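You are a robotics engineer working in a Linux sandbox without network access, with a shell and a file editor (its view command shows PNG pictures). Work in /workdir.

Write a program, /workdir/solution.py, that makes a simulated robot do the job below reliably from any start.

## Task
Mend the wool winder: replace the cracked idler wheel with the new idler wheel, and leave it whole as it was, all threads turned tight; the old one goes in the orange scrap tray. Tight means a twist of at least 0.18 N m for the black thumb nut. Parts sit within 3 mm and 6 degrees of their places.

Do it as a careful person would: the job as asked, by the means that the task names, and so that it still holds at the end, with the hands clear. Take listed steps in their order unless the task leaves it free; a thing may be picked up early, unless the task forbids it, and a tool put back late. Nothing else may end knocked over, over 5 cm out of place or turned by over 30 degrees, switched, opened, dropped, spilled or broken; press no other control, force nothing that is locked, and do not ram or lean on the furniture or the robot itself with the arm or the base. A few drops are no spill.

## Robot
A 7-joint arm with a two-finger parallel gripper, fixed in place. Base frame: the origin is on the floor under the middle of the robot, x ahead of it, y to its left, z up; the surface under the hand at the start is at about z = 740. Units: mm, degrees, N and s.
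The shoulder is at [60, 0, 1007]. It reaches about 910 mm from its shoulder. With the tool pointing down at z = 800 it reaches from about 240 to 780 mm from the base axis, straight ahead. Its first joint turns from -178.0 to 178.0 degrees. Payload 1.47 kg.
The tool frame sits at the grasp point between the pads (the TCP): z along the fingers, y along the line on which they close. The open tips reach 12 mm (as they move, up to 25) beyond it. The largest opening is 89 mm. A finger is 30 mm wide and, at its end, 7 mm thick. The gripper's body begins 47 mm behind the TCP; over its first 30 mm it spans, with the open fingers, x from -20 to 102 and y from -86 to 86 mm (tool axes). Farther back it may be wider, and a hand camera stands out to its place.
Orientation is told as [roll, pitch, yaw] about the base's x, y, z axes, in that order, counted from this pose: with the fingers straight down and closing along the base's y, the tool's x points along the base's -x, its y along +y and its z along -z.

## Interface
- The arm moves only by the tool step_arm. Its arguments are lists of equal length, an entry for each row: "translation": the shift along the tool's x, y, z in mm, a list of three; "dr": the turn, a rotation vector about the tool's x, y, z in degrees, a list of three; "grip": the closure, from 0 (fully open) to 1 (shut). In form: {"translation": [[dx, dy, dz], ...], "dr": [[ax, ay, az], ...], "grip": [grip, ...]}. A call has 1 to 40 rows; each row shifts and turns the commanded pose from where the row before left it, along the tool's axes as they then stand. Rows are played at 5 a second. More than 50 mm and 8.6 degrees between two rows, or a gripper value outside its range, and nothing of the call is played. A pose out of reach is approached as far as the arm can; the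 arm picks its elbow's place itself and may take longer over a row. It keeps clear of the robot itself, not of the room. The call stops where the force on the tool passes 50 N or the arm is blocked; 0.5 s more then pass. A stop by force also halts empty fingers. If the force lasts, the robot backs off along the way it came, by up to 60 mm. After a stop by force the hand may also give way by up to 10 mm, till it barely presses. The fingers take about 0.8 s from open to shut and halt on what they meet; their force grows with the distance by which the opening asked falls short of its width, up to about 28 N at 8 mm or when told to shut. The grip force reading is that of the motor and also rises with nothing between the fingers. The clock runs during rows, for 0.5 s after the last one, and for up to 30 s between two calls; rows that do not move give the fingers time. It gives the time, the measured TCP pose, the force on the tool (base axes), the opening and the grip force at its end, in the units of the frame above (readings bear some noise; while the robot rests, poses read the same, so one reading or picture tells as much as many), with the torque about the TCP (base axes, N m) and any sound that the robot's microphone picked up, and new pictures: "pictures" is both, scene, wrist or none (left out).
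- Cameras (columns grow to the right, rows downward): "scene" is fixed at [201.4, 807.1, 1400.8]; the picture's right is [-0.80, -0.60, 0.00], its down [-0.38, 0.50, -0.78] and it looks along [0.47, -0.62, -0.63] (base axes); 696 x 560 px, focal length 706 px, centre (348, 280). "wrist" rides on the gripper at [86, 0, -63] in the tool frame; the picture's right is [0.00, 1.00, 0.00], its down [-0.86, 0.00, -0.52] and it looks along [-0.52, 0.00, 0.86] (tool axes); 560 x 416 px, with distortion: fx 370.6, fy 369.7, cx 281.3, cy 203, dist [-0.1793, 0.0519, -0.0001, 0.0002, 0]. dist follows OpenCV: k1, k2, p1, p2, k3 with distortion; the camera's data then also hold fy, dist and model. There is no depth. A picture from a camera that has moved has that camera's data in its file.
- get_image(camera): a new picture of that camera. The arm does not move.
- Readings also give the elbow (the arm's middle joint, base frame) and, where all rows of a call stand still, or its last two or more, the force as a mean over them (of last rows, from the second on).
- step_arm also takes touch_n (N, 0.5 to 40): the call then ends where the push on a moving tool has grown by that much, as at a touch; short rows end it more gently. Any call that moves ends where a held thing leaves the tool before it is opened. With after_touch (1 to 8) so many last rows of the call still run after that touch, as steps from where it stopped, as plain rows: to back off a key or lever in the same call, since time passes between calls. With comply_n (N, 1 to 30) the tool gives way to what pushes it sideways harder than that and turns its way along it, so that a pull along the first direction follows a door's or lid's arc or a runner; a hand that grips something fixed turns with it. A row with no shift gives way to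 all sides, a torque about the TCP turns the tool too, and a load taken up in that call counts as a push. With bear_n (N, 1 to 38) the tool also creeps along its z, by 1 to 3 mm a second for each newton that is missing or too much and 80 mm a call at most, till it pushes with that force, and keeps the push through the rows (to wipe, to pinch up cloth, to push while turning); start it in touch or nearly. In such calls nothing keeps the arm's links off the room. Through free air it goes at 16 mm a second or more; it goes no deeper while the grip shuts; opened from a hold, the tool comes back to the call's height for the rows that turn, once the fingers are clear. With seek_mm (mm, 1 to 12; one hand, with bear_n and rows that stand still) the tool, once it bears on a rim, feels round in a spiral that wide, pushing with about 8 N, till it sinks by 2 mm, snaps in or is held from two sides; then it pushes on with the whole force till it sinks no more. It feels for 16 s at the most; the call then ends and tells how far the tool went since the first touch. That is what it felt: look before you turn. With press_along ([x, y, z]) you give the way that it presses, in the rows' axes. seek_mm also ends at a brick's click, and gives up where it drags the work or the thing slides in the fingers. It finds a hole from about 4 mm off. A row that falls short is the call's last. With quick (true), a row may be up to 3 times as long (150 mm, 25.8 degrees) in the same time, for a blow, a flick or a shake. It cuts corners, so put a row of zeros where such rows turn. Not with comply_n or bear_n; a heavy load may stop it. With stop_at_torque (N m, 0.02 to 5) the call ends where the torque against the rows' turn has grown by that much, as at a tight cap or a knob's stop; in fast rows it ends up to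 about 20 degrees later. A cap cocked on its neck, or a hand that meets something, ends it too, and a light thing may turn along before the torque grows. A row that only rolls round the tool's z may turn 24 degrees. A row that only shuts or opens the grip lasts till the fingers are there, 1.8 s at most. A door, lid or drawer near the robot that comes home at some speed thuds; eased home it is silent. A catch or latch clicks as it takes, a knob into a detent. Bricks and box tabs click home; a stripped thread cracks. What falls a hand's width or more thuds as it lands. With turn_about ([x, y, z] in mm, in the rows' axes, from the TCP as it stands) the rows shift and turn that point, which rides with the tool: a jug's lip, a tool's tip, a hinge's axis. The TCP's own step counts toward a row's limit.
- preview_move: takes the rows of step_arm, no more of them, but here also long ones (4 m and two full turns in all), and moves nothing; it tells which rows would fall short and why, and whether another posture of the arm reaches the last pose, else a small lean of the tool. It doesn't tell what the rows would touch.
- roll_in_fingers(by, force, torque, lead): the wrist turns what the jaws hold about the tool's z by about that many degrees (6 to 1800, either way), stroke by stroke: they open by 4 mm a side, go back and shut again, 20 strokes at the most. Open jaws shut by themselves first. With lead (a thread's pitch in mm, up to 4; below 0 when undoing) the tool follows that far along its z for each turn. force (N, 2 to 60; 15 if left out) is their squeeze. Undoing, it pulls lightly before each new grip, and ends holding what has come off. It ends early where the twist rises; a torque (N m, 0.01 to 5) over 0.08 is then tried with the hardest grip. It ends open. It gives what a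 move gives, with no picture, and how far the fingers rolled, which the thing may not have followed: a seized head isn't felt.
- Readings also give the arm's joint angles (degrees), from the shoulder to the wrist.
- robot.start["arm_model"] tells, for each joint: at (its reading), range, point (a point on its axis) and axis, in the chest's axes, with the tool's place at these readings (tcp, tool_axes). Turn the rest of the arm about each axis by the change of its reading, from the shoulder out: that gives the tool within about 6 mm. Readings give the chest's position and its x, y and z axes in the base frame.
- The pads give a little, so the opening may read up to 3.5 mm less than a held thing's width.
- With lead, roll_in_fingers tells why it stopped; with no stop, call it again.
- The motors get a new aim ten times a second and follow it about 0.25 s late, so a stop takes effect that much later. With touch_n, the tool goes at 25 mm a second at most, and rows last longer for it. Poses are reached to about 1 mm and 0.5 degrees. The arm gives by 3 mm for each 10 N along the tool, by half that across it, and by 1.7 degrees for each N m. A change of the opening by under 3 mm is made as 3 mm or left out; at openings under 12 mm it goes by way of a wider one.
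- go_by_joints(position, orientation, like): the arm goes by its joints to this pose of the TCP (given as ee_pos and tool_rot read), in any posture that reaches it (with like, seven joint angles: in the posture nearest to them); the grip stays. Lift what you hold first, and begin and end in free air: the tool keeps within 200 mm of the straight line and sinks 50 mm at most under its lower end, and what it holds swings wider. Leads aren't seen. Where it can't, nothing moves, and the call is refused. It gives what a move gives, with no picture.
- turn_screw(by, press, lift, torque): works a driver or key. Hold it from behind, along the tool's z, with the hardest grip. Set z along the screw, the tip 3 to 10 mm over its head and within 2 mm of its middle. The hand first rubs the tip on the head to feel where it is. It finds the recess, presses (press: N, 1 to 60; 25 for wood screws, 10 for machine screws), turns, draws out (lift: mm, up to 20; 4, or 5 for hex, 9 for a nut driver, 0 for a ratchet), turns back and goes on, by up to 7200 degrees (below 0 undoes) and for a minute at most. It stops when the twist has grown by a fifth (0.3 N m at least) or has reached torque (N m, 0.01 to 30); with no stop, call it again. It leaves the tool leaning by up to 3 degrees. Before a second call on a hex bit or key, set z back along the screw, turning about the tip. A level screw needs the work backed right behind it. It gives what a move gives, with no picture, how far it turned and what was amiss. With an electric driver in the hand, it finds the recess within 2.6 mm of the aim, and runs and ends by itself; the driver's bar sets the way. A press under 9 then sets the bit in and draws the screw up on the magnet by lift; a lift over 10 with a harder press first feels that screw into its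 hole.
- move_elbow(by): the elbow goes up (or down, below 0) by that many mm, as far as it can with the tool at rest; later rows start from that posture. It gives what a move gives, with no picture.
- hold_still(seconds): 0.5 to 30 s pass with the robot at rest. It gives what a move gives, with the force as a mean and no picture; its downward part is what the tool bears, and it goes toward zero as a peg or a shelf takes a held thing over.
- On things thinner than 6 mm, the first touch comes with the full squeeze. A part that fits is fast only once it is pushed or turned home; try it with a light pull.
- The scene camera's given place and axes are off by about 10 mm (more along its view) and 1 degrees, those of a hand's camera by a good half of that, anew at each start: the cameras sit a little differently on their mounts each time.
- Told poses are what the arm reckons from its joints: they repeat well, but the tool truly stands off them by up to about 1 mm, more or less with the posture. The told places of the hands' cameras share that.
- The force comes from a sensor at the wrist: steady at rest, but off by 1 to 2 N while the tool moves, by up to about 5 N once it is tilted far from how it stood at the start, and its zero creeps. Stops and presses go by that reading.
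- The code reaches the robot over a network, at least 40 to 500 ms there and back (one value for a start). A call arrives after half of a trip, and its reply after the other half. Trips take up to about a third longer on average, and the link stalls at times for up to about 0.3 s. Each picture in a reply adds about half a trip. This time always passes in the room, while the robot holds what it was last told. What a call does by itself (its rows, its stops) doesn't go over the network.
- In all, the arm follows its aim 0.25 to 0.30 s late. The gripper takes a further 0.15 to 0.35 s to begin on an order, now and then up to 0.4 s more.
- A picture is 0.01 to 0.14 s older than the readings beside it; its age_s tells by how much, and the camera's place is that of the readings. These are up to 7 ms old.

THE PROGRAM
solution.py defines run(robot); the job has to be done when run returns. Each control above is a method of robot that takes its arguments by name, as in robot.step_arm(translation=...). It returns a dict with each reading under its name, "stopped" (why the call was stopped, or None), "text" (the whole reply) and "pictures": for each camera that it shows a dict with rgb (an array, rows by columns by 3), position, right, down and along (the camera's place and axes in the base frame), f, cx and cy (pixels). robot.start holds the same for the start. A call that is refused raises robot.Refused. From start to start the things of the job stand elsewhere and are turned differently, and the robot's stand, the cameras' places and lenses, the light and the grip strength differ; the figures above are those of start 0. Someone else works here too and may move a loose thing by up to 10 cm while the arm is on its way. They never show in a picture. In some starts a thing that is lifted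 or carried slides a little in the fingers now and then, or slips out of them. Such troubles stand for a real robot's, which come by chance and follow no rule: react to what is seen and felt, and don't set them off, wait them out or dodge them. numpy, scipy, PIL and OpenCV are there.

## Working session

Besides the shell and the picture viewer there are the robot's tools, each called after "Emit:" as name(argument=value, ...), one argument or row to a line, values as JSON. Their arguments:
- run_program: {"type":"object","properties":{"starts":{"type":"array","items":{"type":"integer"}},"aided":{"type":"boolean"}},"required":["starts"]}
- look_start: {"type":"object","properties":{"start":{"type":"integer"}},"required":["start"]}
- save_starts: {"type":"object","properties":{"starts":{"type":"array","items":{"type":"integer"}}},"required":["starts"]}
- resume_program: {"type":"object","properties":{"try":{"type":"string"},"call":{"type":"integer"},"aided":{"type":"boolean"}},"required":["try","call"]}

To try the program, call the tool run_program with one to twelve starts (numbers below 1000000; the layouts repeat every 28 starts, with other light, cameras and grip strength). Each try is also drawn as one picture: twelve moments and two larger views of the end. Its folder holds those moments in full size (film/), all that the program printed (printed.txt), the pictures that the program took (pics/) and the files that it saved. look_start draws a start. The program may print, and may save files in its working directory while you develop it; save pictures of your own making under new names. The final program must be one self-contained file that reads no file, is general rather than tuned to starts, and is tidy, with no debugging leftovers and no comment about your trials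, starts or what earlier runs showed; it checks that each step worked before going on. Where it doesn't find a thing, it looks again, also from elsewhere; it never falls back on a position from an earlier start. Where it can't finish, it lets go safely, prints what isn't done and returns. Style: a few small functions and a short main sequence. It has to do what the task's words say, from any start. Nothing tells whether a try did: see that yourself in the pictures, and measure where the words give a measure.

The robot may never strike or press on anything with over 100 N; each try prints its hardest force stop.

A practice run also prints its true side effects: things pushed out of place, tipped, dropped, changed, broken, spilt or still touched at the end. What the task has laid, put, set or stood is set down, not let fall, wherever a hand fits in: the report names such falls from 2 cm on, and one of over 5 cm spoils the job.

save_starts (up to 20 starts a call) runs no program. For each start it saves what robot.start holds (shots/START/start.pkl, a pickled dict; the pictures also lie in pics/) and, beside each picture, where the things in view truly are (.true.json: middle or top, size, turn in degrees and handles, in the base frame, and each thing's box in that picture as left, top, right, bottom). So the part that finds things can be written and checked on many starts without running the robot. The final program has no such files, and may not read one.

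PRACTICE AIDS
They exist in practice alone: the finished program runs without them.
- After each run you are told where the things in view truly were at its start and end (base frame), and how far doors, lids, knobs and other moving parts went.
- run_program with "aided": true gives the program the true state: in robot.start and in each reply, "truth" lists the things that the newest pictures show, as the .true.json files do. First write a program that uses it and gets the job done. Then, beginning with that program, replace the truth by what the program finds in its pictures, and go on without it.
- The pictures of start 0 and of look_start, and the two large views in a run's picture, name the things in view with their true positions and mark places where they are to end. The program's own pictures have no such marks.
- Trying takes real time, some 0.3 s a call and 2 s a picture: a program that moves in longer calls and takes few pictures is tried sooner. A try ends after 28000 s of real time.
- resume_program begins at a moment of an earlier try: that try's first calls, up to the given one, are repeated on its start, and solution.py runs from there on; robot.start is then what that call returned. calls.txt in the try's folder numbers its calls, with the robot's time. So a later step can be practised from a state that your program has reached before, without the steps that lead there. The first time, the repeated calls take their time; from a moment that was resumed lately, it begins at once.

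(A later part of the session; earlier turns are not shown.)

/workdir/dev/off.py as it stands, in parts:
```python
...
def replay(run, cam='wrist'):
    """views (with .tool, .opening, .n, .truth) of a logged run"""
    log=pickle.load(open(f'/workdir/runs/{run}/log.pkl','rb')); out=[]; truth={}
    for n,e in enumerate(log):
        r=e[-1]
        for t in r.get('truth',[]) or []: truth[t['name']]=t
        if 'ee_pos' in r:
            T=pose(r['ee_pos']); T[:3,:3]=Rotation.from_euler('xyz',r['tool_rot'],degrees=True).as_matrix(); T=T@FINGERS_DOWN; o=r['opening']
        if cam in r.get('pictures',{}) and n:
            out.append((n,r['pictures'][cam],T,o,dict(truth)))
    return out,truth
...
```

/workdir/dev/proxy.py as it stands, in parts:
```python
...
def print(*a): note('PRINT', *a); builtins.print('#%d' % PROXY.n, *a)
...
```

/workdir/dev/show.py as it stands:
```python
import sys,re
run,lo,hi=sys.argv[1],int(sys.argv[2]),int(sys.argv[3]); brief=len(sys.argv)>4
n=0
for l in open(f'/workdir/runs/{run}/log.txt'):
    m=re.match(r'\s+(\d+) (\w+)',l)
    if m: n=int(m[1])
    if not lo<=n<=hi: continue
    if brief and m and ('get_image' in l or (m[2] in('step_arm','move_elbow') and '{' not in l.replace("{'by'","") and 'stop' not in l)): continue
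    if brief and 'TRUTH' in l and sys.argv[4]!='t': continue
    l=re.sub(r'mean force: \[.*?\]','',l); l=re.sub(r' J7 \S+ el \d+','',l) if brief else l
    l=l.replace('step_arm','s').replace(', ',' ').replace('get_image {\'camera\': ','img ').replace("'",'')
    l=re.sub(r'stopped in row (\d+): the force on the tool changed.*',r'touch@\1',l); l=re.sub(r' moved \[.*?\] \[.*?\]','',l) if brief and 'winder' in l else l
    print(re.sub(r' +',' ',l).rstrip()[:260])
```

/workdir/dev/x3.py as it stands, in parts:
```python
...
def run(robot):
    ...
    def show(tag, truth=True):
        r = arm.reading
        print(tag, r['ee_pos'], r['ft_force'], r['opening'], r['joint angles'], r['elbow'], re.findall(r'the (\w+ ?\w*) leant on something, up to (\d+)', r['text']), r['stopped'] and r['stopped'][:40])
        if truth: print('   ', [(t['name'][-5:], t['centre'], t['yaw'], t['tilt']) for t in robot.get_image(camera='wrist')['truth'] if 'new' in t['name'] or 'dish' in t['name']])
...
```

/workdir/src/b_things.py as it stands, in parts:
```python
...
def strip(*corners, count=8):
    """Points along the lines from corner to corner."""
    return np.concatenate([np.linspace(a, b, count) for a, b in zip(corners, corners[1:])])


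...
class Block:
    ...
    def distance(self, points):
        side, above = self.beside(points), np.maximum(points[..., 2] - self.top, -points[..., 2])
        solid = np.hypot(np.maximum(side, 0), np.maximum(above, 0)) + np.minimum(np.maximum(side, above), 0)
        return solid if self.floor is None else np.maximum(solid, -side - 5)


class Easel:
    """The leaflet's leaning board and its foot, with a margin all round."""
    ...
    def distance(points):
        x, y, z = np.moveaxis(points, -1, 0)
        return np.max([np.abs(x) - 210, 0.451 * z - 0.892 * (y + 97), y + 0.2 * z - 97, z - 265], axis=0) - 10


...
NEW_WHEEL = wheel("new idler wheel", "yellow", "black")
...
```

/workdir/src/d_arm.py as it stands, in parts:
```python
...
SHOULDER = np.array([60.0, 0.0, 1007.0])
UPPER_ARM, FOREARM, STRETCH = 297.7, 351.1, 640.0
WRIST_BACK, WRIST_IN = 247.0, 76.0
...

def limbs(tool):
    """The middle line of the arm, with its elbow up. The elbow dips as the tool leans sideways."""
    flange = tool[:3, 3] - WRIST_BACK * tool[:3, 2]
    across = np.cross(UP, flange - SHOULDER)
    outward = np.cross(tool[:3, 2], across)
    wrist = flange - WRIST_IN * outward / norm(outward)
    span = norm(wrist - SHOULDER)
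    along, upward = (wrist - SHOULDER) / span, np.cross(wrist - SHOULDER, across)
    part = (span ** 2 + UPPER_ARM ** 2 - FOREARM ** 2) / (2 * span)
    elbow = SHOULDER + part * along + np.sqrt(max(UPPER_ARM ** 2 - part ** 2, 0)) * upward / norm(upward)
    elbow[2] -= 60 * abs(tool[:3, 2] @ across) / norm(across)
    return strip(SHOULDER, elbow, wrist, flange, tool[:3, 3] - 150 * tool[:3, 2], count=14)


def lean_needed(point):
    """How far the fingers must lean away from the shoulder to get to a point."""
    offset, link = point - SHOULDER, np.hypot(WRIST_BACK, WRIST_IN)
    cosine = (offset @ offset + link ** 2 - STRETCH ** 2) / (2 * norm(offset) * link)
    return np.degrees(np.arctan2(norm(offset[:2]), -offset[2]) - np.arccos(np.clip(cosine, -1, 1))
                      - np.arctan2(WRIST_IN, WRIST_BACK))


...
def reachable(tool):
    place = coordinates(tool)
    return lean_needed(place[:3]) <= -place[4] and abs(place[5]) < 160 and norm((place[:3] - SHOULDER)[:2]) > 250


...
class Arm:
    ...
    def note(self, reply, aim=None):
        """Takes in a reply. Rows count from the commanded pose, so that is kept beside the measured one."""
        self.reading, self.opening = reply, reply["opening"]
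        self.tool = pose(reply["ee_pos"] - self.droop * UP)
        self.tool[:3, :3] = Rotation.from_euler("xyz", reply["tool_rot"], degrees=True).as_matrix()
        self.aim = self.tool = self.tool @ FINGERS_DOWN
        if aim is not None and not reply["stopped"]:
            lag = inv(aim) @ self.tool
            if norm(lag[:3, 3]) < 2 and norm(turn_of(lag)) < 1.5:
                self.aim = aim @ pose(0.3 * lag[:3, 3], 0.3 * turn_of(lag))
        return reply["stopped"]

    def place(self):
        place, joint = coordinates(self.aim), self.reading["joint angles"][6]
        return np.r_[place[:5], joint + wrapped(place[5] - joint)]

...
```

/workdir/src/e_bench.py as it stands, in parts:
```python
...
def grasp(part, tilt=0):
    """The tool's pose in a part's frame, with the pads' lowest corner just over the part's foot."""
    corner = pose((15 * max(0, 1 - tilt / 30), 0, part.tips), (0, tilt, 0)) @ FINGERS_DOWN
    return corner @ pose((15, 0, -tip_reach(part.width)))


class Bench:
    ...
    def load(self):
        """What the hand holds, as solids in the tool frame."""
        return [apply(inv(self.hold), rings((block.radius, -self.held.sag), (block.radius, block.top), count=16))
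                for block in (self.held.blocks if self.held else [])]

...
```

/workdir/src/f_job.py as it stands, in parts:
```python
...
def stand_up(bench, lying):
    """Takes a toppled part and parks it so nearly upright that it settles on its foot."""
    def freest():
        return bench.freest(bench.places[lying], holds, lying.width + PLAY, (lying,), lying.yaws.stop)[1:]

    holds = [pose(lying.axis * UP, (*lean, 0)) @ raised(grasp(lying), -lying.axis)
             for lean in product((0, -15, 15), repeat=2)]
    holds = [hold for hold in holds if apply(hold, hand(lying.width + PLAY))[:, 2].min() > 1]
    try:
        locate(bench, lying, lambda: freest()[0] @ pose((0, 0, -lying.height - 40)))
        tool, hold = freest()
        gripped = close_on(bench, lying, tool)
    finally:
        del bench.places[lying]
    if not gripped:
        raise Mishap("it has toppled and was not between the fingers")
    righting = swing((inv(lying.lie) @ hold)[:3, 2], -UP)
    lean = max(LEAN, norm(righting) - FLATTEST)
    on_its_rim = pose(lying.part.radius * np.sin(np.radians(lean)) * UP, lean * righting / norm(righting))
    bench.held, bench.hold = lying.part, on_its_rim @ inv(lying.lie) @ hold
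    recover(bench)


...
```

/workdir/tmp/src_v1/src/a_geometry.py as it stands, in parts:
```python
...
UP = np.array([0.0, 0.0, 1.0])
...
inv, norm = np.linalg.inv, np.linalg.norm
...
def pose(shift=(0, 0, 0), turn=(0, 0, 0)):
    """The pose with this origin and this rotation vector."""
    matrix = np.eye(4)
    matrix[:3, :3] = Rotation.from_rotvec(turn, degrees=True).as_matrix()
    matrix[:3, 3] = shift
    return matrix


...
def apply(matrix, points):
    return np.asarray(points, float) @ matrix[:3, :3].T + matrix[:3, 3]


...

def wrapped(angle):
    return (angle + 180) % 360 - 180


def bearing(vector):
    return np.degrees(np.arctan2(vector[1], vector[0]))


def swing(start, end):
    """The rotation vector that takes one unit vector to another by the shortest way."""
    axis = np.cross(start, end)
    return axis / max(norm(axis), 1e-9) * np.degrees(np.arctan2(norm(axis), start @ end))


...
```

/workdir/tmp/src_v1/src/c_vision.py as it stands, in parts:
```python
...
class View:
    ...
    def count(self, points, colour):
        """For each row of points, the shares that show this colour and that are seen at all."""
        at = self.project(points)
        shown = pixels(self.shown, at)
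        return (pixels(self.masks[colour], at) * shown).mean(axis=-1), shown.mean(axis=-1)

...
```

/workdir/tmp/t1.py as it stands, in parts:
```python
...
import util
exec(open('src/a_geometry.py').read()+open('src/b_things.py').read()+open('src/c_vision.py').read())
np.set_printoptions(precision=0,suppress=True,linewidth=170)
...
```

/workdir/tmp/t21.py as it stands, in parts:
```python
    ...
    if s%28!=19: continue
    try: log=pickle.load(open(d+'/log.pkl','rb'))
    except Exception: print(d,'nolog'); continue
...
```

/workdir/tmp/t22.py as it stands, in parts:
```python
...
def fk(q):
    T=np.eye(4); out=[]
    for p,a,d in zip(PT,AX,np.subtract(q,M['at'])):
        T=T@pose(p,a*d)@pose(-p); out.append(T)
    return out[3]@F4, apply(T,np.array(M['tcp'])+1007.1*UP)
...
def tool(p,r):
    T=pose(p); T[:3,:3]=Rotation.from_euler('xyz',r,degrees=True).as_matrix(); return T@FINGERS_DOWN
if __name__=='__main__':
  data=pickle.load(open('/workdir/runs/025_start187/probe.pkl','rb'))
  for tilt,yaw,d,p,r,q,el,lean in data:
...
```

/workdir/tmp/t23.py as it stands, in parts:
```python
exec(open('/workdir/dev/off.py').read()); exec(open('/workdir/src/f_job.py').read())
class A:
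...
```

```bash
cd /workdir && python3 dev/show.py 029_start187 0 45 b | grep -E "SPOT|STEP|search|leaflet" | cut -c1-140; echo; python3 dev/show.py 029_start238 0 30 b | grep -E "SPOT|leaflet" | cut -c1-140;  python3 dev/show.py 029_start238 29 50 | cut -c1-230
```

```text
STEP survey wool winder
 search wool winder 1 0.64 [553.3 340. 740. ]
 search wool winder 4 0.72 [573.3 333.3 740. ]
 search leaflet 4 0.77 [418.7 162.7 740. ]
 fit leaflet 4 0.54 [422. 164.8 740. ] moved [-1. -3.8 0. ] [0. 0. 0.]
 fit leaflet 4 0.69 [425.5 171.7 740. ] moved [ 1.3 -11.3 0. ] [ 0. 0. -0.5]
 fit leaflet 4 0.63 [157.1 257.5 740. ] moved [ 2.5 -2. 0. ] [ 0. 0. -0.7]
 fit leaflet 4 0.40 [471. 122.3 740. ] moved [ 0.5 -2.8 0. ] [0. 0. 1.4]
 fit leaflet 4 0.32 [404.7 184.7 740. ] moved [ 0.8 -3.8 0. ] [ 0. 0. -0.1]
 fit leaflet 4 0.37 [456. 117.7 740. ] moved [-1.3 -2.4 0. ] [ 0. 0. -0.4]
 fit leaflet 4 0.28 [279.9 277.1 740. ] moved [-0. 0.3 0. ] [ 0. 0. -0.4]
 SPOT leaflet True like 0.62
 search orange scrap tray 4 0.94 [409.8 520. 740. ]
 SPOT orange scrap tray True like 0.91
 search spares dish 4 0.69 [614.7 258.7 740. ]
 SPOT spares dish True like 0.68
 search new idler wheel 4 0.52 [852. 243.3 740. ]
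 SPOT new idler wheel True like 0.38
STEP gauge blue winding cone
 SPOT wool winder True like 0.60
STEP draw_near new idler wheel
STEP take_off blue winding cone
 SPOT wool winder True like 0.63

 search leaflet 4 0.86 [460. 144.9 740. ]
 fit leaflet 4 0.63 [465.3 148.3 740. ] moved [-1.4 -6.1 0. ] [ 0. 0. -0.]
 fit leaflet 4 0.64 [469. 150.5 740. ] moved [ -2.5 -10.4 0. ] [0. 0. 0.3]
 fit leaflet 4 0.43 [518. 101.9 740. ] moved [ 0.4 -3.1 0. ] [0. 0. 2.6]
 fit leaflet 4 0.39 [549.8 65.4 740. ] moved [ 1.2 -3.5 0. ] [0. 0. 1.]
 fit leaflet 4 0.38 [415.8 201.7 740. ] moved [ 1.3 -7.1 0. ] [ 0. 0. -1.8]
 fit leaflet 4 0.40 [583.5 23.9 740. ] moved [-3. -2.1 0. ] [0. 0. 1.3]
 fit leaflet 4 0.49 [592.3 22.3 740. ] moved [-2.4 -7.1 0. ] [0. 0. 3.1]
 SPOT leaflet True like 0.74
 SPOT orange scrap tray True like 0.85
 SPOT spares dish True like 0.95
 SPOT new idler wheel True like 0.88
 SPOT wool winder True like 0.63
 29 s 19 {touch_n: 5} t 57.3 p [569.5 321.6 920.8] r [0.0 -0.1 142.6] F [0.1 0.6 0.3] Tz -0.01 o 15.9 J7 62.1 el 1237 touch@17
 30 s 3 t 58.5 p [569.1 321.1 956.3] r [0.0 0.0 142.6] F [-0.3 0.4 -0.3] Tz -0.01 o 15.6 J7 62.7 el 1243
STEP draw_near new idler wheel
 31 s 1 t 59.9 p [568.8 321.2 955.3] r [0.0 0.0 142.6] F [0.0 0.2 -0.4] Tz -0.01 o 45.6 J7 62.7 el 1242
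 32 s 2 t 60.9 p [568.8 321.2 955.3] r [0.0 0.0 142.6] F [-0.1 0.3 -0.4] Tz -0.01 o 45.6 J7 62.7 el 1242
 33 s 15 t 65.3 p [724.5 187.2 1035.2] r [-7.6 26.4 178.8] F [0.0 0.8 -0.1] Tz -0.04 o 45.6 J7 8.4 el 1256
 34 s 3 t 67.3 p [767.1 149.3 1035.9] r [0.0 35.2 -168.0] F [0.2 0.4 0.3] Tz -0.03 o 45.6 J7 -7.9 el 1248
 35 s 9 {touch_n: 8} t 76.7 p [767.3 148.4 841.1] r [0.0 35.2 -168.1] F [0.1 0.2 -0.1] Tz -0.01 o 45.6 J7 -16.9 el 1195
 36 img wrist}
 fit spares dish 1 0.95 [816.2 158. 740. ] moved [-1.1 -2. 0. ] [ 0. 0. -0.7]
 SPOT spares dish True like 0.85
 37 s 12 t 80.2 p [783.1 150.7 1090.5] r [0.0 34.7 -168.2] F [0.0 0.4 -0.2] Tz -0.04 o 45.6 J7 -6.6 el 1239
 38 s 13 {touch_n: 8} t 92.7 p [783.0 150.2 802.0] r [-0.1 34.8 -168.2] F [0.0 0.0 0.0] Tz -0.01 o 45.6 J7 -16.6 el 1165 the forearm leant on something up to 13 N;stops so far: 1;stopped in row 13: the arm was blocked; the command
PRINT new idler wheel: stopped in row 13: the arm was blocked; the commanded pose is now the measured one
 39 s 1 t 94.1 p [783.0 150.7 802.5] r [-0.1 34.8 -168.2] F [0.1 0.1 0.0] Tz -0.02 o 59.6 J7 -16.5 el 1165 ;stops so far: 1
 40 s 2 t 95.2 p [783.0 150.7 802.4] r [-0.1 34.8 -168.2] F [0.1 0.0 0.1] Tz -0.01 o 59.6 J7 -16.5 el 1165 ;stops so far: 1
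 41 s 12 t 98.2 p [783.4 150.4 858.0] r [0.0 34.8 -168.2] F [0.1 0.5 0.2] Tz -0.05 o 59.6 J7 -14.3 el 1191 stops so far: 1
 42 s 1 t 99.4 p [783.9 150.5 858.1] r [0.0 34.8 -168.2] F [-0.1 0.2 0.0] Tz -0.03 o 45.6 J7 -14.3 el 1191 ;stops so far: 1
 43 s 2 t 100.4 p [783.9 150.5 858.0] r [0.0 34.8 -168.2] F [-0.2 0.3 0.1] Tz -0.04 o 45.6 J7 -14.3 el 1191 ;stops so far: 1
 44 s 6 t 102.6 p [766.6 148.2 937.5] r [0.0 35.1 -168.2] F [0.3 0.2 0.1] Tz -0.02 o 45.6 J7 -11.3 el 1230 stops so far: 1
 45 s 5 {touch_n: 8} t 107.3 p [766.8 147.6 839.9] r [0.0 35.0 -168.2] F [0.0 0.2 0.2] Tz -0.02 o 45.6 J7 -15.0 el 1196 stops so far: 1
 46 img wrist}
 fit spares dish 1 0.92 [816.2 158. 740. ] moved [0. 0. 0.] [0. 0. 0.5]
 SPOT spares dish True like 0.85
 47 s 12 t 110.9 p [782.0 150.9 1089.9] r [0.0 34.9 -168.2] F [0.2 0.8 0.2] Tz -0.06 o 45.6 J7 -6.7 el 1240 stops so far: 1
 48 s 13 {touch_n: 8} t 123.3 p [782.3 151.8 801.5] r [0.0 35.0 -168.2] F [0.0 0.6 0.3] Tz -0.07 o 45.6 J7 -14.8 el 1166 the forearm leant on something up to 19 N;stops so far: 2;stopped in row 13: the arm was blocked; the command
PRINT new idler wheel: stopped in row 13: the arm was blocked; the commanded pose is now the measured one
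 49 s 1 t 124.8 p [782.4 152.2 801.9] r [0.0 35.0 -168.2] F [-0.1 0.3 0.1] Tz -0.03 o 59.6 J7 -14.8 el 1166 ;stops so far: 2
 50 s 2 t 125.8 p [782.5 152.2 801.9] r [0.0 35.0 -168.2] F [0.0 0.3 0.2] Tz -0.03 o 59.6 J7 -14.8 el 1166 ;stops so far: 2
```

```bash
cd /workdir && for s in 215 243; do awk '/STEP draw_near/{f=1} /STEP take_off/{f=0} f' runs/029_start$s/log.txt | sed -e 's/mean force.*//' -e 's/, / /g' -e 's/  */ /g' | cut -c1-190; grep -c leant runs/029_start$s/log.txt; done
```

```text
STEP draw_near new idler wheel
 31 step_arm 1 t 64.4 p [548.6 370.4 955.2] r [-0.1 0.0 119.9] F [0.3 0.1 -0.4] Tz -0.01 o 45.6 J7 90.3 el 1234 
 32 step_arm 2 t 65.6 p [548.6 370.4 955.2] r [-0.1 0.0 119.9] F [0.2 0.1 -0.3] Tz -0.01 o 45.6 J7 90.3 el 1234 
 33 step_arm 15 t 70.4 p [768.7 248.6 954.4] r [-8.6 27.8 -178.7] F [0.2 -0.1 -0.3] Tz -0.01 o 45.6 J7 9.9 el 1205 
 34 step_arm 3 t 71.8 p [812.8 223.4 955.7] r [0.0 35.0 -163.4] F [-0.1 -0.3 -0.3] Tz -0.01 o 45.6 J7 -5.1 el 1185 
 35 step_arm 6 {'touch_n': 8} t 77.3 p [812.4 223.7 840.0] r [-0.1 35.0 -163.4] F [0.1 -0.1 -0.2] Tz -0.01 o 45.6 J7 -6.7 el 1146 
 36 get_image {'camera': 'wrist'}
 fit spares dish 1 0.69 [855.3 239.8 740. ] moved [-3.8 4.6 0. ] [0. 0. 0.1] 
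 SPOT spares dish True like 0.84 
 37 step_arm 4 t 79.7 p [822.0 229.9 889.3] r [-0.1 34.9 -163.4] F [0.1 -0.4 -0.8] Tz 0.01 o 45.6 J7 -5.1 el 1155 
 38 step_arm 5 {'touch_n': 8} t 84.5 p [822.3 229.9 794.9] r [-0.1 35.0 -163.4] F [0.2 -0.1 -0.2] Tz 0.0 o 45.6 J7 -7.5 el 1110 
 39 step_arm 21 {'touch_n': 3} t 89.2 p [823.3 230.7 771.8] r [-0.1 35.0 -163.4] F [-0.4 -0.1 0.8] Tz -0.01 o 46.0 J7 -7.5 el 1095 stopped in row 20: the force on the tool changed by as much
 40 step_arm 15 {'touch_n': 10} t 92.8 p [782.9 218.3 771.6] r [0.0 35.1 -163.3] F [1.0 0.2 2.0] Tz 0.0 o 46.0 J7 -9.5 el 1137 
 41 step_arm 8 t 95.6 p [782.6 218.4 921.7] r [-0.1 35.0 -163.4] F [0.3 -0.1 -0.4] Tz 0.0 o 45.6 J7 -6.4 el 1204 
 42 step_arm 5 {'touch_n': 8} t 99.8 p [782.6 218.0 841.4] r [-0.1 35.0 -163.4] F [0.4 0.0 -0.4] Tz 0.0 o 45.6 J7 -7.7 el 1174 
 43 get_image {'camera': 'wrist'}
 fit spares dish 1 0.23 [856.3 241.3 740. ] moved [1.6 0.9 0. ] [ 0. 0. -2.9] 
 search spares dish 1 0.86 [832.6 223.8 740. ] 
 fit spares dish 1 0.45 [827.6 225.8 740. ] moved [-3.7 3.9 0. ] [ 0. 0. -0.8] 
 fit spares dish 1 0.74 [826.8 228.6 740. ] moved [-3.3 6.8 0. ] [ 0. 0. -1.5] 
 fit spares dish 1 0.44 [829.6 233.2 740. ] moved [-3.1 -2.9 0. ] [0. 0. 1.] 
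 fit spares dish 1 0.28 [831.9 229.2 740. ] moved [-6.2 4.1 0. ] [ 0. 0. -5.1] 
 fit spares dish 1 0.18 [819.6 233.8 740. ] moved [ 0.7 -0.2 0. ] [0. 0. 3.7] 
 fit spares dish 1 0.20 [839.3 227.4 740. ] moved [0.7 0.7 0. ] [ 0. 0. -0.9] 
 fit spares dish 1 0.20 [829.2 220.4 740. ] moved [1.6 2.3 0. ] [0. 0. 1.3] 
 SPOT spares dish True like 0.84 
 44 step_arm 4 t 102.2 p [782.5 218.5 866.1] r [-0.1 35.0 -163.4] F [0.3 -0.2 -0.5] Tz 0.0 o 45.6 J7 -7.1 el 1184 
 45 step_arm 2 {'touch_n': 8} t 104.1 p [782.5 218.2 841.6] r [-0.1 35.0 -163.4] F [0.3 -0.1 -0.4] Tz 0.0 o 45.6 J7 -7.5 el 1174 
 46 get_image {'camera': 'wrist'}
 fit spares dish 1 0.77 [826.7 228.6 740. ] moved [-0.1 0. 0. ] [ 0. 0. -0.] 
 SPOT spares dish True like 0.85 
 47 step_arm 4 t 106.4 p [783.1 218.4 866.9] r [-0.1 35.0 -163.4] F [0.3 -0.1 -0.4] Tz 0.0 o 45.6 J7 -7.0 el 1184 
 48 step_arm 2 {'touch_n': 8} t 108.3 p [782.9 218.6 841.6] r [-0.1 35.0 -163.4] F [0.3 -0.1 -0.2] Tz -0.01 o 45.6 J7 -7.3 el 1173 
 49 get_image {'camera': 'wrist'}
 fit new idler wheel 1 0.19 [855.6 239.5 744. ] moved [ 0.6 -0.2 0. ] [0. 0. 0.] 
 fit new idler wheel 1 0.00 [572.8 327.8 763. ] moved [0. 0. 0.] [ 0. 0. -0.] 
 search new idler wheel 1 0.87 [827.6 230.4 744. ] 
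 fit new idler wheel 1 0.97 [826.9 229. 744. ] moved [-0.7 -1.4 0. ] [0. 0. 0.] 
 fit new idler wheel 1 0.97 [826.9 229. 744. ] moved [-0.7 -1.4 0. ] [0. 0. 0.] 
 fit new idler wheel 1 0.97 [826.9 229. 744. ] moved [-2.1 -0.1 0. ] [0. 0. 0.] 
 fit new idler wheel 1 0.97 [826.9 229. 744. ] moved [-0.1 -2.7 0. ] [0. 0. 0.] 
 fit new idler wheel 1 0.39 [825.4 229.4 744. ] moved [ 4.5 -1.6 0. ] [0. 0. 0.] 
 fit new idler wheel 1 0.14 [834.4 236.7 744. ] moved [1.4 2.3 0. ] [0. 0. 0.] 
 fit new idler wheel 1 0.16 [815.8 223.3 744. ] moved [0.8 0.9 0. ] [0. 0. 0.] 
 SPOT new idler wheel True like 0.87 
 50 step_arm 4 t 110.9 p [783.1 217.9 867.1] r [-0.1 35.0 -163.4] F [0.3 -0.1 -0.4] Tz -0.02 o 45.6 J7 -6.9 el 1184 
 51 step_arm 2 {'touch_n': 8} t 112.8 p [783.4 218.5 841.5] r [-0.1 35.0 -163.4] F [0.4 0.0 -0.3] Tz 0.0 o 45.6 J7 -7.2 el 1173 
 52 get_image {'camera': 'wrist'}
 fit new idler wheel 1 0.97 [826.9 228.9 744. ] moved [ 0. -0.1 0. ] [0. 0. 0.] 
 fit new idler wheel 1 0.00 [572.8 327.8 763. ] moved [0. 0. 0.] [ 0. 0. -0.] 
 SPOT new idler wheel True like 0.87 
0
STEP draw_near new idler wheel
 32 step_arm 1 t 62.6 p [547.7 369.8 955.0] r [0.3 -0.3 120.6] F [-0.2 -0.1 0.1] Tz -0.01 o 45.6 J7 90.5 el 1235 
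 33 step_arm 2 t 63.6 p [547.7 369.8 955.0] r [0.3 -0.3 120.6] F [-0.1 -0.1 0.1] Tz -0.01 o 45.6 J7 90.5 el 1235 
 34 step_arm 15 t 68.3 p [766.4 247.8 954.6] r [-8.8 27.6 -179.1] F [-0.3 -0.2 0.0] Tz 0.0 o 45.6 J7 11.4 el 1207 
 35 step_arm 3 t 69.5 p [810.6 224.3 955.5] r [0.1 35.1 -163.6] F [-0.5 -0.1 0.3] Tz 0.0 o 45.6 J7 -3.2 el 1188 
 36 step_arm 6 {'touch_n': 8} t 75.0 p [810.1 225.0 838.4] r [0.2 35.0 -163.1] F [0.0 -0.1 0.5] Tz 0.01 o 45.6 J7 -4.7 el 1147 
 37 get_image {'camera': 'wrist'}
 fit spares dish 1 0.73 [855.2 239.7 740. ] moved [-3.8 2. 0. ] [0. 0. 1.3] 
 SPOT spares dish True like 0.86 
 38 step_arm 6 t 77.5 p [822.0 228.4 919.4] r [0.2 35.0 -163.2] F [-0.2 -0.2 0.4] Tz 0.01 o 45.6 J7 -3.5 el 1166 
 39 step_arm 6 {'touch_n': 8} t 83.3 p [822.2 229.8 794.5] r [0.1 35.0 -163.1] F [-0.2 -0.1 0.5] Tz 0.01 o 45.6 J7 -4.1 el 1111 
 40 step_arm 21 {'touch_n': 3} t 87.8 p [823.0 229.7 771.6] r [0.1 35.0 -163.1] F [-0.4 -0.4 0.9] Tz 0.04 o 45.6 J7 -4.2 el 1096 stopped in row 19: the force on the tool changed by as much a
 41 step_arm 15 {'touch_n': 10} t 91.5 p [781.4 217.7 771.2] r [0.1 35.1 -163.2] F [0.3 -0.3 2.8] Tz 0.01 o 45.6 J7 -5.1 el 1138 
 42 step_arm 8 t 94.1 p [782.5 217.6 921.4] r [0.2 35.0 -163.1] F [-0.3 -0.2 0.4] Tz 0.02 o 45.6 J7 -3.4 el 1205 
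 43 step_arm 5 {'touch_n': 8} t 98.2 p [781.3 217.5 840.8] r [0.2 35.0 -163.1] F [-0.2 -0.3 0.3] Tz 0.03 o 45.6 J7 -4.1 el 1175 
 44 get_image {'camera': 'wrist'}
 fit spares dish 1 0.06 [855.8 240.4 740. ] moved [0.9 0.3 0. ] [0. 0. 0.1] 
 search spares dish 1 0.86 [831.2 229. 740. ] 
 fit spares dish 1 0.68 [824.4 229.7 740. ] moved [-5.4 4.1 0. ] [ 0. 0. -6.] 
 fit spares dish 1 0.81 [824.4 229.8 740. ] moved [-5.4 4.3 0. ] [ 0. 0. -6.] 
 fit spares dish 1 0.48 [826.1 225.6 740. ] moved [2.8 5.3 0. ] [0. 0. 1.4] 
 fit spares dish 1 0.85 [824.1 230. 740. ] moved [2.9 2.4 0. ] [ 0. 0. -8.9] 
 fit spares dish 1 0.51 [823.4 230.6 740. ] moved [-0.4 -2.4 0. ] [0. 0. 8.6] 
 fit spares dish 1 0.30 [825.7 240. 740. ] moved [0.4 1.5 0. ] [0. 0. 1.4] 
 fit spares dish 1 0.28 [831.8 231.8 740. ] moved [-7.3 2.7 0. ] [ 0. 0. -8.4] 
 SPOT spares dish True like 0.85 
 45 step_arm 4 t 100.4 p [782.2 217.1 866.8] r [0.2 35.0 -163.1] F [-0.1 -0.3 0.2] Tz 0.01 o 45.6 J7 -3.8 el 1185 
 46 step_arm 2 {'touch_n': 8} t 102.2 p [781.9 218.4 841.4] r [0.2 35.0 -163.1] F [0.0 -0.3 0.2] Tz 0.02 o 45.6 J7 -3.9 el 1175 
 47 get_image {'camera': 'wrist'}
 fit spares dish 1 0.73 [824.4 229.6 740. ] moved [ 0. -0.5 0. ] [ 0. 0. -0.6] 
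 SPOT spares dish True like 0.85 
 48 step_arm 4 t 104.3 p [782.6 218.4 866.4] r [0.2 35.0 -163.1] F [-0.3 -0.2 0.1] Tz 0.01 o 45.6 J7 -3.6 el 1185 
 49 step_arm 2 {'touch_n': 8} t 106.1 p [782.0 217.4 840.6] r [-0.4 35.2 -163.4] F [-0.1 -0.3 0.1] Tz 0.02 o 45.6 J7 -4.3 el 1175 
 50 get_image {'camera': 'wrist'}
 fit new idler wheel 1 0.08 [854.8 243.5 744. ] moved [-0.3 1.8 0. ] [0. 0. 0.] 
 fit new idler wheel 1 0.00 [572.1 328. 763. ] moved [-0. -0. 0.] [0. 0. 0.] 
 search new idler wheel 1 0.69 [823.8 231. 744. ] 
 fit new idler wheel 1 0.89 [824.1 229.5 744. ] moved [ 0.3 -1.5 0. ] [0. 0. 0.] 
 fit new idler wheel 1 0.89 [824.1 229.5 744. ] moved [ 0.3 -1.5 0. ] [0. 0. 0.] 
 fit new idler wheel 1 0.89 [824.1 229.5 744. ] moved [ 1. -4.2 0. ] [0. 0. 0.] 
 fit new idler wheel 1 0.14 [818. 236.7 744. ] moved [0.2 1. 0. ] [0. 0. 0.] 
 fit new idler wheel 1 0.13 [801.5 193.1 744. ] moved [-0.3 -2.6 0. ] [0. 0. 0.] 
 fit new idler wheel 1 0.09 [781.8 235.8 744. ] moved [-1.4 0.8 0. ] [0. 0. 0.] 
 fit new idler wheel 1 0.09 [819.7 187.3 744. ] moved [-0.8 0.3 0. ] [0. 0. 0.] 
 SPOT new idler wheel True like 0.67 
 51 step_arm 4 t 108.4 p [782.5 217.3 866.0] r [-0.3 35.2 -163.4] F [-0.2 -0.3 0.4] Tz 0.01 o 45.6 J7 -4.0 el 1185 
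 52 step_arm 2 {'touch_n': 8} t 110.2 p [782.7 217.6 841.7] r [0.2 35.0 -163.1] F [-0.1 -0.3 0.4] Tz 0.03 o 45.6 J7 -3.8 el 1174 
 53 get_image {'camera': 'wrist'}
 fit new idler wheel 1 0.89 [824.2 230. 744. ] moved [0.1 0.5 0. ] [0. 0. 0.] 
 fit new idler wheel 1 0.00 [572.1 328. 763. ] moved [-0. -0. 0.] [0. 0. 0.] 
 SPOT new idler wheel True like 0.70 
0
```

```bash
cd /workdir && python3 - <<'E'
def sub(f, a, b):
    s = open('src/' + f).read(); assert s.count(a) == 1, (f, a, s.count(a)); open('src/' + f, 'w').write(s.replace(a, b))
sub('b_things.py', '''        return np.max([np.abs(x) - 210, 0.451 * z - 0.892 * (y + 97), y + 0.2 * z - 97, z - 265], axis=0) - 10
''', '''        face, back, edge = 0.451 * z - 0.892 * (y + 97), y + 0.226 * z - 97, np.hypot(y - 37, z - 265)
        side = np.where(0.451 * (y + 97) + 0.892 * z > 297, edge, np.maximum(face, back))
        return np.maximum(side, np.abs(x) - 210) - 10
''')
s = open('src/d_arm.py').read()
a, b = s.index('def limbs'), s.index('def lean_needed')
s = s[:a] + '''def limbs(tool):
    """The elbow, kept up, and the middle line of forearm and wrist. The elbow dips as the tool leans sideways."""
    flange = tool[:3, 3] - WRIST_BACK * tool[:3, 2]
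    across = unit(np.cross(UP, flange - SHOULDER))
    wrist = flange - WRIST_IN * unit(np.cross(tool[:3, 2], across))
    span, along = norm(wrist - SHOULDER), unit(wrist - SHOULDER)
    part = (span ** 2 + UPPER_ARM ** 2 - FOREARM ** 2) / (2 * span)
    elbow = SHOULDER + part * along + np.sqrt(max(UPPER_ARM ** 2 - part ** 2, 0)) * np.cross(along, across)
    elbow[2] -= DIP * abs(tool[:3, 2] @ across)
    crook = elbow + 0.33 * (wrist - elbow) + 0.15 * np.cross(wrist - elbow, across)
    return np.r_[[elbow], strip(crook, wrist, flange, tool[:3, 3] - 150 * tool[:3, 2], count=16)]


''' + s[b:]
open('src/d_arm.py', 'w').write(s)
sub('a_geometry.py', '''def wrapped(angle):''', '''def unit(vector):
    return vector / max(norm(vector), 1e-9)


def wrapped(angle):''')
sub('a_geometry.py', '''axis / max(norm(axis), 1e-9) * np''', '''unit(axis) * np''')
sub('f_job.py', '''lean * righting / norm(righting))''', '''lean * unit(righting))''')
E
cat > tmp/t24.py <<'E'
__name__='x'; exec(open('/workdir/tmp/t22.py').read())
import re
def both(T,L):
    d=Easel.distance(apply(inv(L),limbs(T)))+10; return np.array([d[0],d[1:].min()])
def real(q,L):
    F,_=fk(q); d=Easel.distance(apply(inv(L)@F,np.r_[[(0,0,0)],strip((77.5,-100,0),(77.5,-342.5,0),count=30)]))+10; return np.array([d[0],d[1:].min()])
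rows=[]
for run in ('026_start187','025_start187'):
  for tilt,yaw,d,p,r,q,el,lean in pickle.load(open(f'/workdir/runs/{run}/probe.pkl','rb')):
    if lean and int(lean[0][1])<30 and (run[2]=='6' or tilt==40): rows.append(((tilt,yaw),lean,tool(p,r),q,L))
for run,n,LL in (('029_start238',38,pose((471,152,740),136*UP)),('017_start47',130,L),('023_start187',159,L),('023_start187',180,L),('012_start47',46,L)):
    r=pickle.load(open(f'/workdir/runs/{run}/log.pkl','rb'))[n][-1]; rows.append((run,re.findall(r'the (\w+ ?\w*) leant on something, up to (\d+)',r['text']),tool(r['ee_pos'],r['tool_rot']),r['joint angles'],LL))
for tag,lean,T,q,LL in rows:
    out=[]
    for DIP in (0,30,60): out.append(both(T,LL))
    print(tag,lean,'real',real(q,LL),'model',*out)
DIP=0
LS={14:pose((471,152,740),136*UP),19:L,15:pose((378,217,740),136*UP),18:pose((284,-307,740),45*UP),23:pose((420,-10,740),90*UP),11:pose((337,298,740),91*UP),20:pose((406,117,740),90*UP),22:pose((416,70,740),90*UP)}
for d in sorted(glob.glob('/workdir/runs/02[139]*')):
    s=int(d.split('start')[1])
    if s%28 not in LS or d.endswith('023_start187') or d.endswith('238'): continue
    R=np.array([np.r_[real(e[-1]['joint angles'],LS[s%28]),n] for n,e in enumerate(pickle.load(open(d+'/log.pkl','rb'))) if 'ee_pos' in e[-1]])
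    print(d[-13:],s%28,R[R[:,0].argmin()],R[R[:,1].argmin()])
DIP=30
for k,w in ((14,(817,158)),(19,(856,240)),(15,(777,209))):
    for short in (0,34,76):
        m=np.array([*w,744.]); print(k,short,[(t,*both(T,LS[k]).round()) for t in (10,15,20,25,30,35,40,45) for T in [pose(m,bearing(SHOULDER-m)*UP)@pose((short,0,0))@grasp(NEW_WHEEL,t)] if reachable(T)].__repr__().replace('np.float64','').replace('.0','').replace('(','').replace(')),',' |').replace(')',''))
E
python3 tmp/t24.py
```

```text
(40, -15) [('upper arm', '9')] real [78.4 84.9] model [87.5 79.3] [80.9 71.9] [75.7 64.6]
(40, 0) [('upper arm', '4')] real [80.7 74.2] model [88.4 69.3] [85. 65.] [82.1 60.7]
(40, 15) [('upper arm', '6')] real [83.7 54.1] model [86.  52.6] [85.7 52.1] [85.5 51.5]
(40, 30) [('forearm', '9')] real [97.7 45.1] model [94.6 45.5] [93.4 42.5] [92.5 39.5]
(40, 45) [('forearm', '4')] real [128.3  43.3] model [114.6  49.2] [110.3  43.6] [106.9  37.6]
(35, 30) [('forearm', '9')] real [93.4 48.5] model [91.6 50. ] [90.7 47.3] [90.1 44.2]
(35, 15) [('upper arm', '10')] real [84.2 54.9] model [84.3 54.6] [84.1 54.2] [84.  53.9]
(40, 15) [('upper arm', '10')] real [82.8 52.7] model [84.4 51.1] [84.1 50.5] [83.9 49.8]
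(40, 30) [('forearm', '13')] real [98.  44.1] model [94.9 46.3] [93.6 43.2] [92.6 40.1]
(40, -15) [('upper arm', '7')] real [78.7 85. ] model [88.2 79.6] [81.5 72.1] [76.2 64.9]
(40, 0) [('upper arm', '6')] real [80.1 73.8] model [87.3 68.9] [84.1 64.6] [81.3 60.4]
(40, 15) [('upper arm', '7')] real [83.7 54.5] model [86.2 53.1] [86.  52.6] [85.7 52.1]
(40, 30) [('forearm', '12')] real [97.2 44.7] model [94.5 46. ] [93.3 42.9] [92.5 39.9]
(40, 45) [('forearm', '5')] real [126.4  43.5] model [112.9  48.6] [108.8  42.7] [105.7  36.7]
029_start238 [('forearm', '13')] real [210.   55.6] model [221.6  42.5] [221.6  42.5] [221.5  42.5]
017_start47 [] real [87.3 65.6] model [85.4 62.3] [82.4 58.2] [79.9 54.2]
023_start187 [('forearm', '8')] real [145.   40.7] model [124.9  31.4] [120.6  23.7] [118.9  14.1]
023_start187 [('forearm', '5')] real [133.5  23.9] model [118.  12.] [116.8   3.8] [118.5   0.2]
012_start47 [('forearm', '8')] real [195.8  97.2] model [246.6 154.5] [246.4 154.5] [246.2 154.4]
/023_start179 11 [127.6 152.3 114. ] [320.4  77.9  92. ]
/023_start182 14 [124.7  78.3 130. ] [124.7  78.3 130. ]
/023_start183 15 [110.8 141.   46. ] [264.5  94.   69. ]
/023_start186 18 [118.2 147.7  47. ] [259.  102.4  70. ]
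/023_start188 20 [130.4 160.8 254. ] [142.2 123.6 113. ]
/023_start190 22 [132.7 159.5 231. ] [166. 114. 112.]
/023_start191 23 [114.2 147.3 204. ] [203.9 109.8 131. ]
/029_start187 19 [108.  128.1  68. ] [293.8  81.9  90. ]
/029_start215 19 [104.2 129.3  94. ] [166.6  71.4  40. ]
/029_start243 19 [101.6 125.9  92. ] [169.9  67.6  41. ]
14 0 [15, 128, 68 | 20, 148, 70 | 25, 162, 63 | 30, 170, 54 | 35, 177, 42 | 40, 179, 29 | 45, 177, 18]
14 34 [10, 153, 83 | 15, 172, 78 | 20, 186, 69 | 25, 196, 57 | 30, 201, 44 | 35, 204, 30 | 40, 204, 17 | 45, 200, 4]
14 76 [10, 202, 81 | 15, 215, 69 | 20, 225, 55 | 25, 231, 40 | 30, 234, 25 | 35, 234, 10 | 40, 232, -8 | 45, 226, -27]
19 0 [35, 95, 59 | 40, 104, 58 | 45, 107, 52]
19 34 [25, 110, 80 | 30, 123, 78 | 35, 133, 72 | 40, 138, 63 | 45, 138, 53]
19 76 [10, 104, 89 | 15, 131, 98 | 20, 149, 95 | 25, 161, 87 | 30, 168, 78 | 35, 173, 66 | 40, 174, 54 | 45, 171, 42]
15 0 [10, 118, 98 | 15, 142, 100 | 20, 158, 95 | 25, 169, 86 | 30, 175, 75 | 35, 179, 63 | 40, 180, 51 | 45, 176, 39]
15 34 [10, 165, 107 | 15, 182, 100 | 20, 193, 89 | 25, 200, 77 | 30, 204, 63 | 35, 206, 49 | 40, 204, 36 | 45, 198, 18]
15 76 [10, 209, 99 | 15, 221, 86 | 20, 229, 72 | 25, 234, 57 | 30, 235, 42 | 35, 234, 25 | 40, 230, 5 | 45, 223, -15]
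```

```bash
cd /workdir && cat > tmp/t25.py <<'E'
exec(open('/workdir/tmp/t24.py').read().split('rows=[]')[0])
LS={14:pose((471,152,740),136*UP),19:L,15:pose((378,217,740),136*UP),18:pose((284,-307,740),45*UP),23:pose((420,-10,740),90*UP),11:pose((337,298,740),91*UP),20:pose((406,117,740),90*UP),22:pose((416,70,740),90*UP)}
for run in ('029_start243','023_start183'):
  for n,(name,kw,r) in enumerate(pickle.load(open(f'/workdir/runs/{run}/log.pkl','rb'))):
    if 'ee_pos' in r:
        d=real(r['joint angles'],LS[int(run[9:])%28])
        if d[0]<125: print(run,n,name,len(kw.get('grip',[])),r['ee_pos'],r['joint angles'],r['elbow'],d)
E
python3 tmp/t25.py
```

```text
029_start243 91 step_arm 4 [538.4, 510.7, 791.4] [35.0, 62.5, 24.6, 53.4, -23.5, 68.2, -79.0] [278.1, 179.9, 1100.1] [113.2 138.2]
029_start243 92 step_arm 23 [538.6, 511.4, 765.7] [35.2, 64.8, 24.1, 53.4, -23.9, 65.9, -78.8] [281.1, 181.9, 1088.2] [101.6 125.9]
029_start243 93 step_arm 1 [538.6, 511.4, 765.6] [35.2, 64.8, 24.1, 53.5, -23.9, 65.9, -78.8] [281.1, 181.9, 1088.2] [101.6 125.7]
029_start243 94 step_arm 2 [538.7, 511.4, 765.6] [35.2, 64.8, 24.1, 53.5, -23.9, 65.9, -78.8] [281.1, 181.9, 1088.2] [101.6 125.7]
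029_start243 95 step_arm 3 [538.6, 511.1, 786.3] [35.1, 63.0, 24.4, 53.4, -23.4, 67.8, -79.0] [278.9, 180.1, 1098.1] [110.6 135.4]
029_start243 205 step_arm 7 [344.3, 631.9, 764.9] [57.0, 60.9, 16.2, 58.9, -16.1, 62.2, 42.8] [200.1, 243.1, 1106.0] [122.4 128.4]
029_start243 206 step_arm 1 [344.5, 632.3, 764.4] [57.1, 61.0, 16.2, 58.7, -16.1, 62.2, 42.8] [199.9, 243.8, 1105.0] [122.  128.2]
029_start243 207 step_arm 2 [344.5, 632.3, 764.4] [57.1, 61.0, 16.2, 58.7, -16.1, 62.2, 42.8] [199.9, 243.8, 1105.0] [122.  128.2]
029_start243 288 step_arm 3 [538.3, 511.5, 787.5] [51.6, 60.5, -9.2, 54.6, 8.6, 65.3, 73.2] [241.2, 215.0, 1106.0] [118.9 143. ]
029_start243 290 step_arm 7 [538.0, 511.3, 767.2] [51.4, 62.3, -8.8, 54.6, 9.0, 63.7, 73.4] [243.0, 215.9, 1097.0] [109.8 133.3]
029_start243 291 step_arm 1 [538.0, 511.3, 767.4] [51.4, 62.3, -8.9, 54.6, 9.0, 63.7, 73.4] [243.0, 215.9, 1097.0] [109.8 133.3]
029_start243 292 step_arm 2 [538.0, 511.3, 767.4] [51.4, 62.3, -8.9, 54.6, 9.0, 63.7, 73.4] [243.0, 215.9, 1097.0] [109.8 133.3]
029_start243 293 step_arm 5 [538.2, 511.7, 781.6] [51.4, 61.2, -8.9, 54.1, 8.8, 65.2, 73.5] [242.0, 215.1, 1103.0] [115.3 140. ]
023_start183 44 step_arm 6 [511.0, 543.6, 846.5] [58.2, 60.3, -18.2, 46.3, 16.0, 74.9, 59.7] [220.8, 229.0, 1109.2] [121.9 159.3]
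023_start183 45 step_arm 37 [510.8, 543.3, 801.8] [58.4, 62.5, -17.5, 49.8, 16.2, 69.4, 59.2] [222.0, 233.0, 1097.8] [110.8 141.2]
023_start183 46 step_arm 1 [510.8, 543.2, 801.8] [58.4, 62.5, -17.5, 49.9, 16.2, 69.4, 59.2] [222.0, 233.0, 1097.8] [110.8 141. ]
023_start183 47 step_arm 2 [510.8, 543.2, 801.7] [58.4, 62.5, -17.5, 49.9, 16.2, 69.4, 59.2] [222.0, 233.0, 1097.8] [110.8 141. ]
023_start183 48 step_arm 5 [510.7, 543.7, 864.4] [57.5, 60.0, -17.5, 43.9, 15.1, 77.5, 60.2] [222.9, 227.1, 1109.8] [123.  164.8]
023_start183 49 step_arm 1 [510.7, 543.7, 864.3] [57.5, 60.0, -17.5, 43.9, 15.1, 77.5, 60.2] [222.9, 227.1, 1109.8] [123.  164.8]
023_start183 50 step_arm 2 [510.7, 543.7, 864.3] [57.5, 60.0, -17.5, 43.9, 15.1, 77.5, 60.2] [222.9, 227.1, 1109.8] [123.  164.8]
023_start183 243 step_arm 1 [511.0, 542.8, 866.5] [48.9, 59.2, 3.6, 43.3, -3.5, 77.5, 66.5] [240.9, 212.0, 1112.1] [123.8 169.4]
023_start183 244 step_arm 2 [511.0, 542.8, 866.5] [48.9, 59.2, 3.6, 43.3, -3.5, 77.5, 66.5] [240.9, 212.0, 1112.1] [123.8 169.4]
023_start183 248 step_arm 17 [510.3, 543.3, 801.8] [48.6, 61.3, 3.6, 50.3, -3.3, 68.4, 66.6] [244.1, 214.0, 1102.1] [113.  146.3]
023_start183 249 step_arm 1 [510.3, 543.7, 801.6] [48.8, 61.7, 3.5, 49.5, -3.5, 69.0, 66.7] [243.8, 214.8, 1100.0] [111.  145.5]
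023_start183 250 step_arm 2 [510.3, 543.7, 801.6] [48.8, 61.7, 3.5, 49.5, -3.5, 69.0, 66.7] [243.8, 214.8, 1100.0] [111.  145.5]
023_start183 251 step_arm 5 [510.2, 543.5, 816.1] [48.8, 61.0, 3.5, 48.4, -3.4, 70.8, 66.7] [243.0, 214.0, 1102.9] [114.6 151.1]
```

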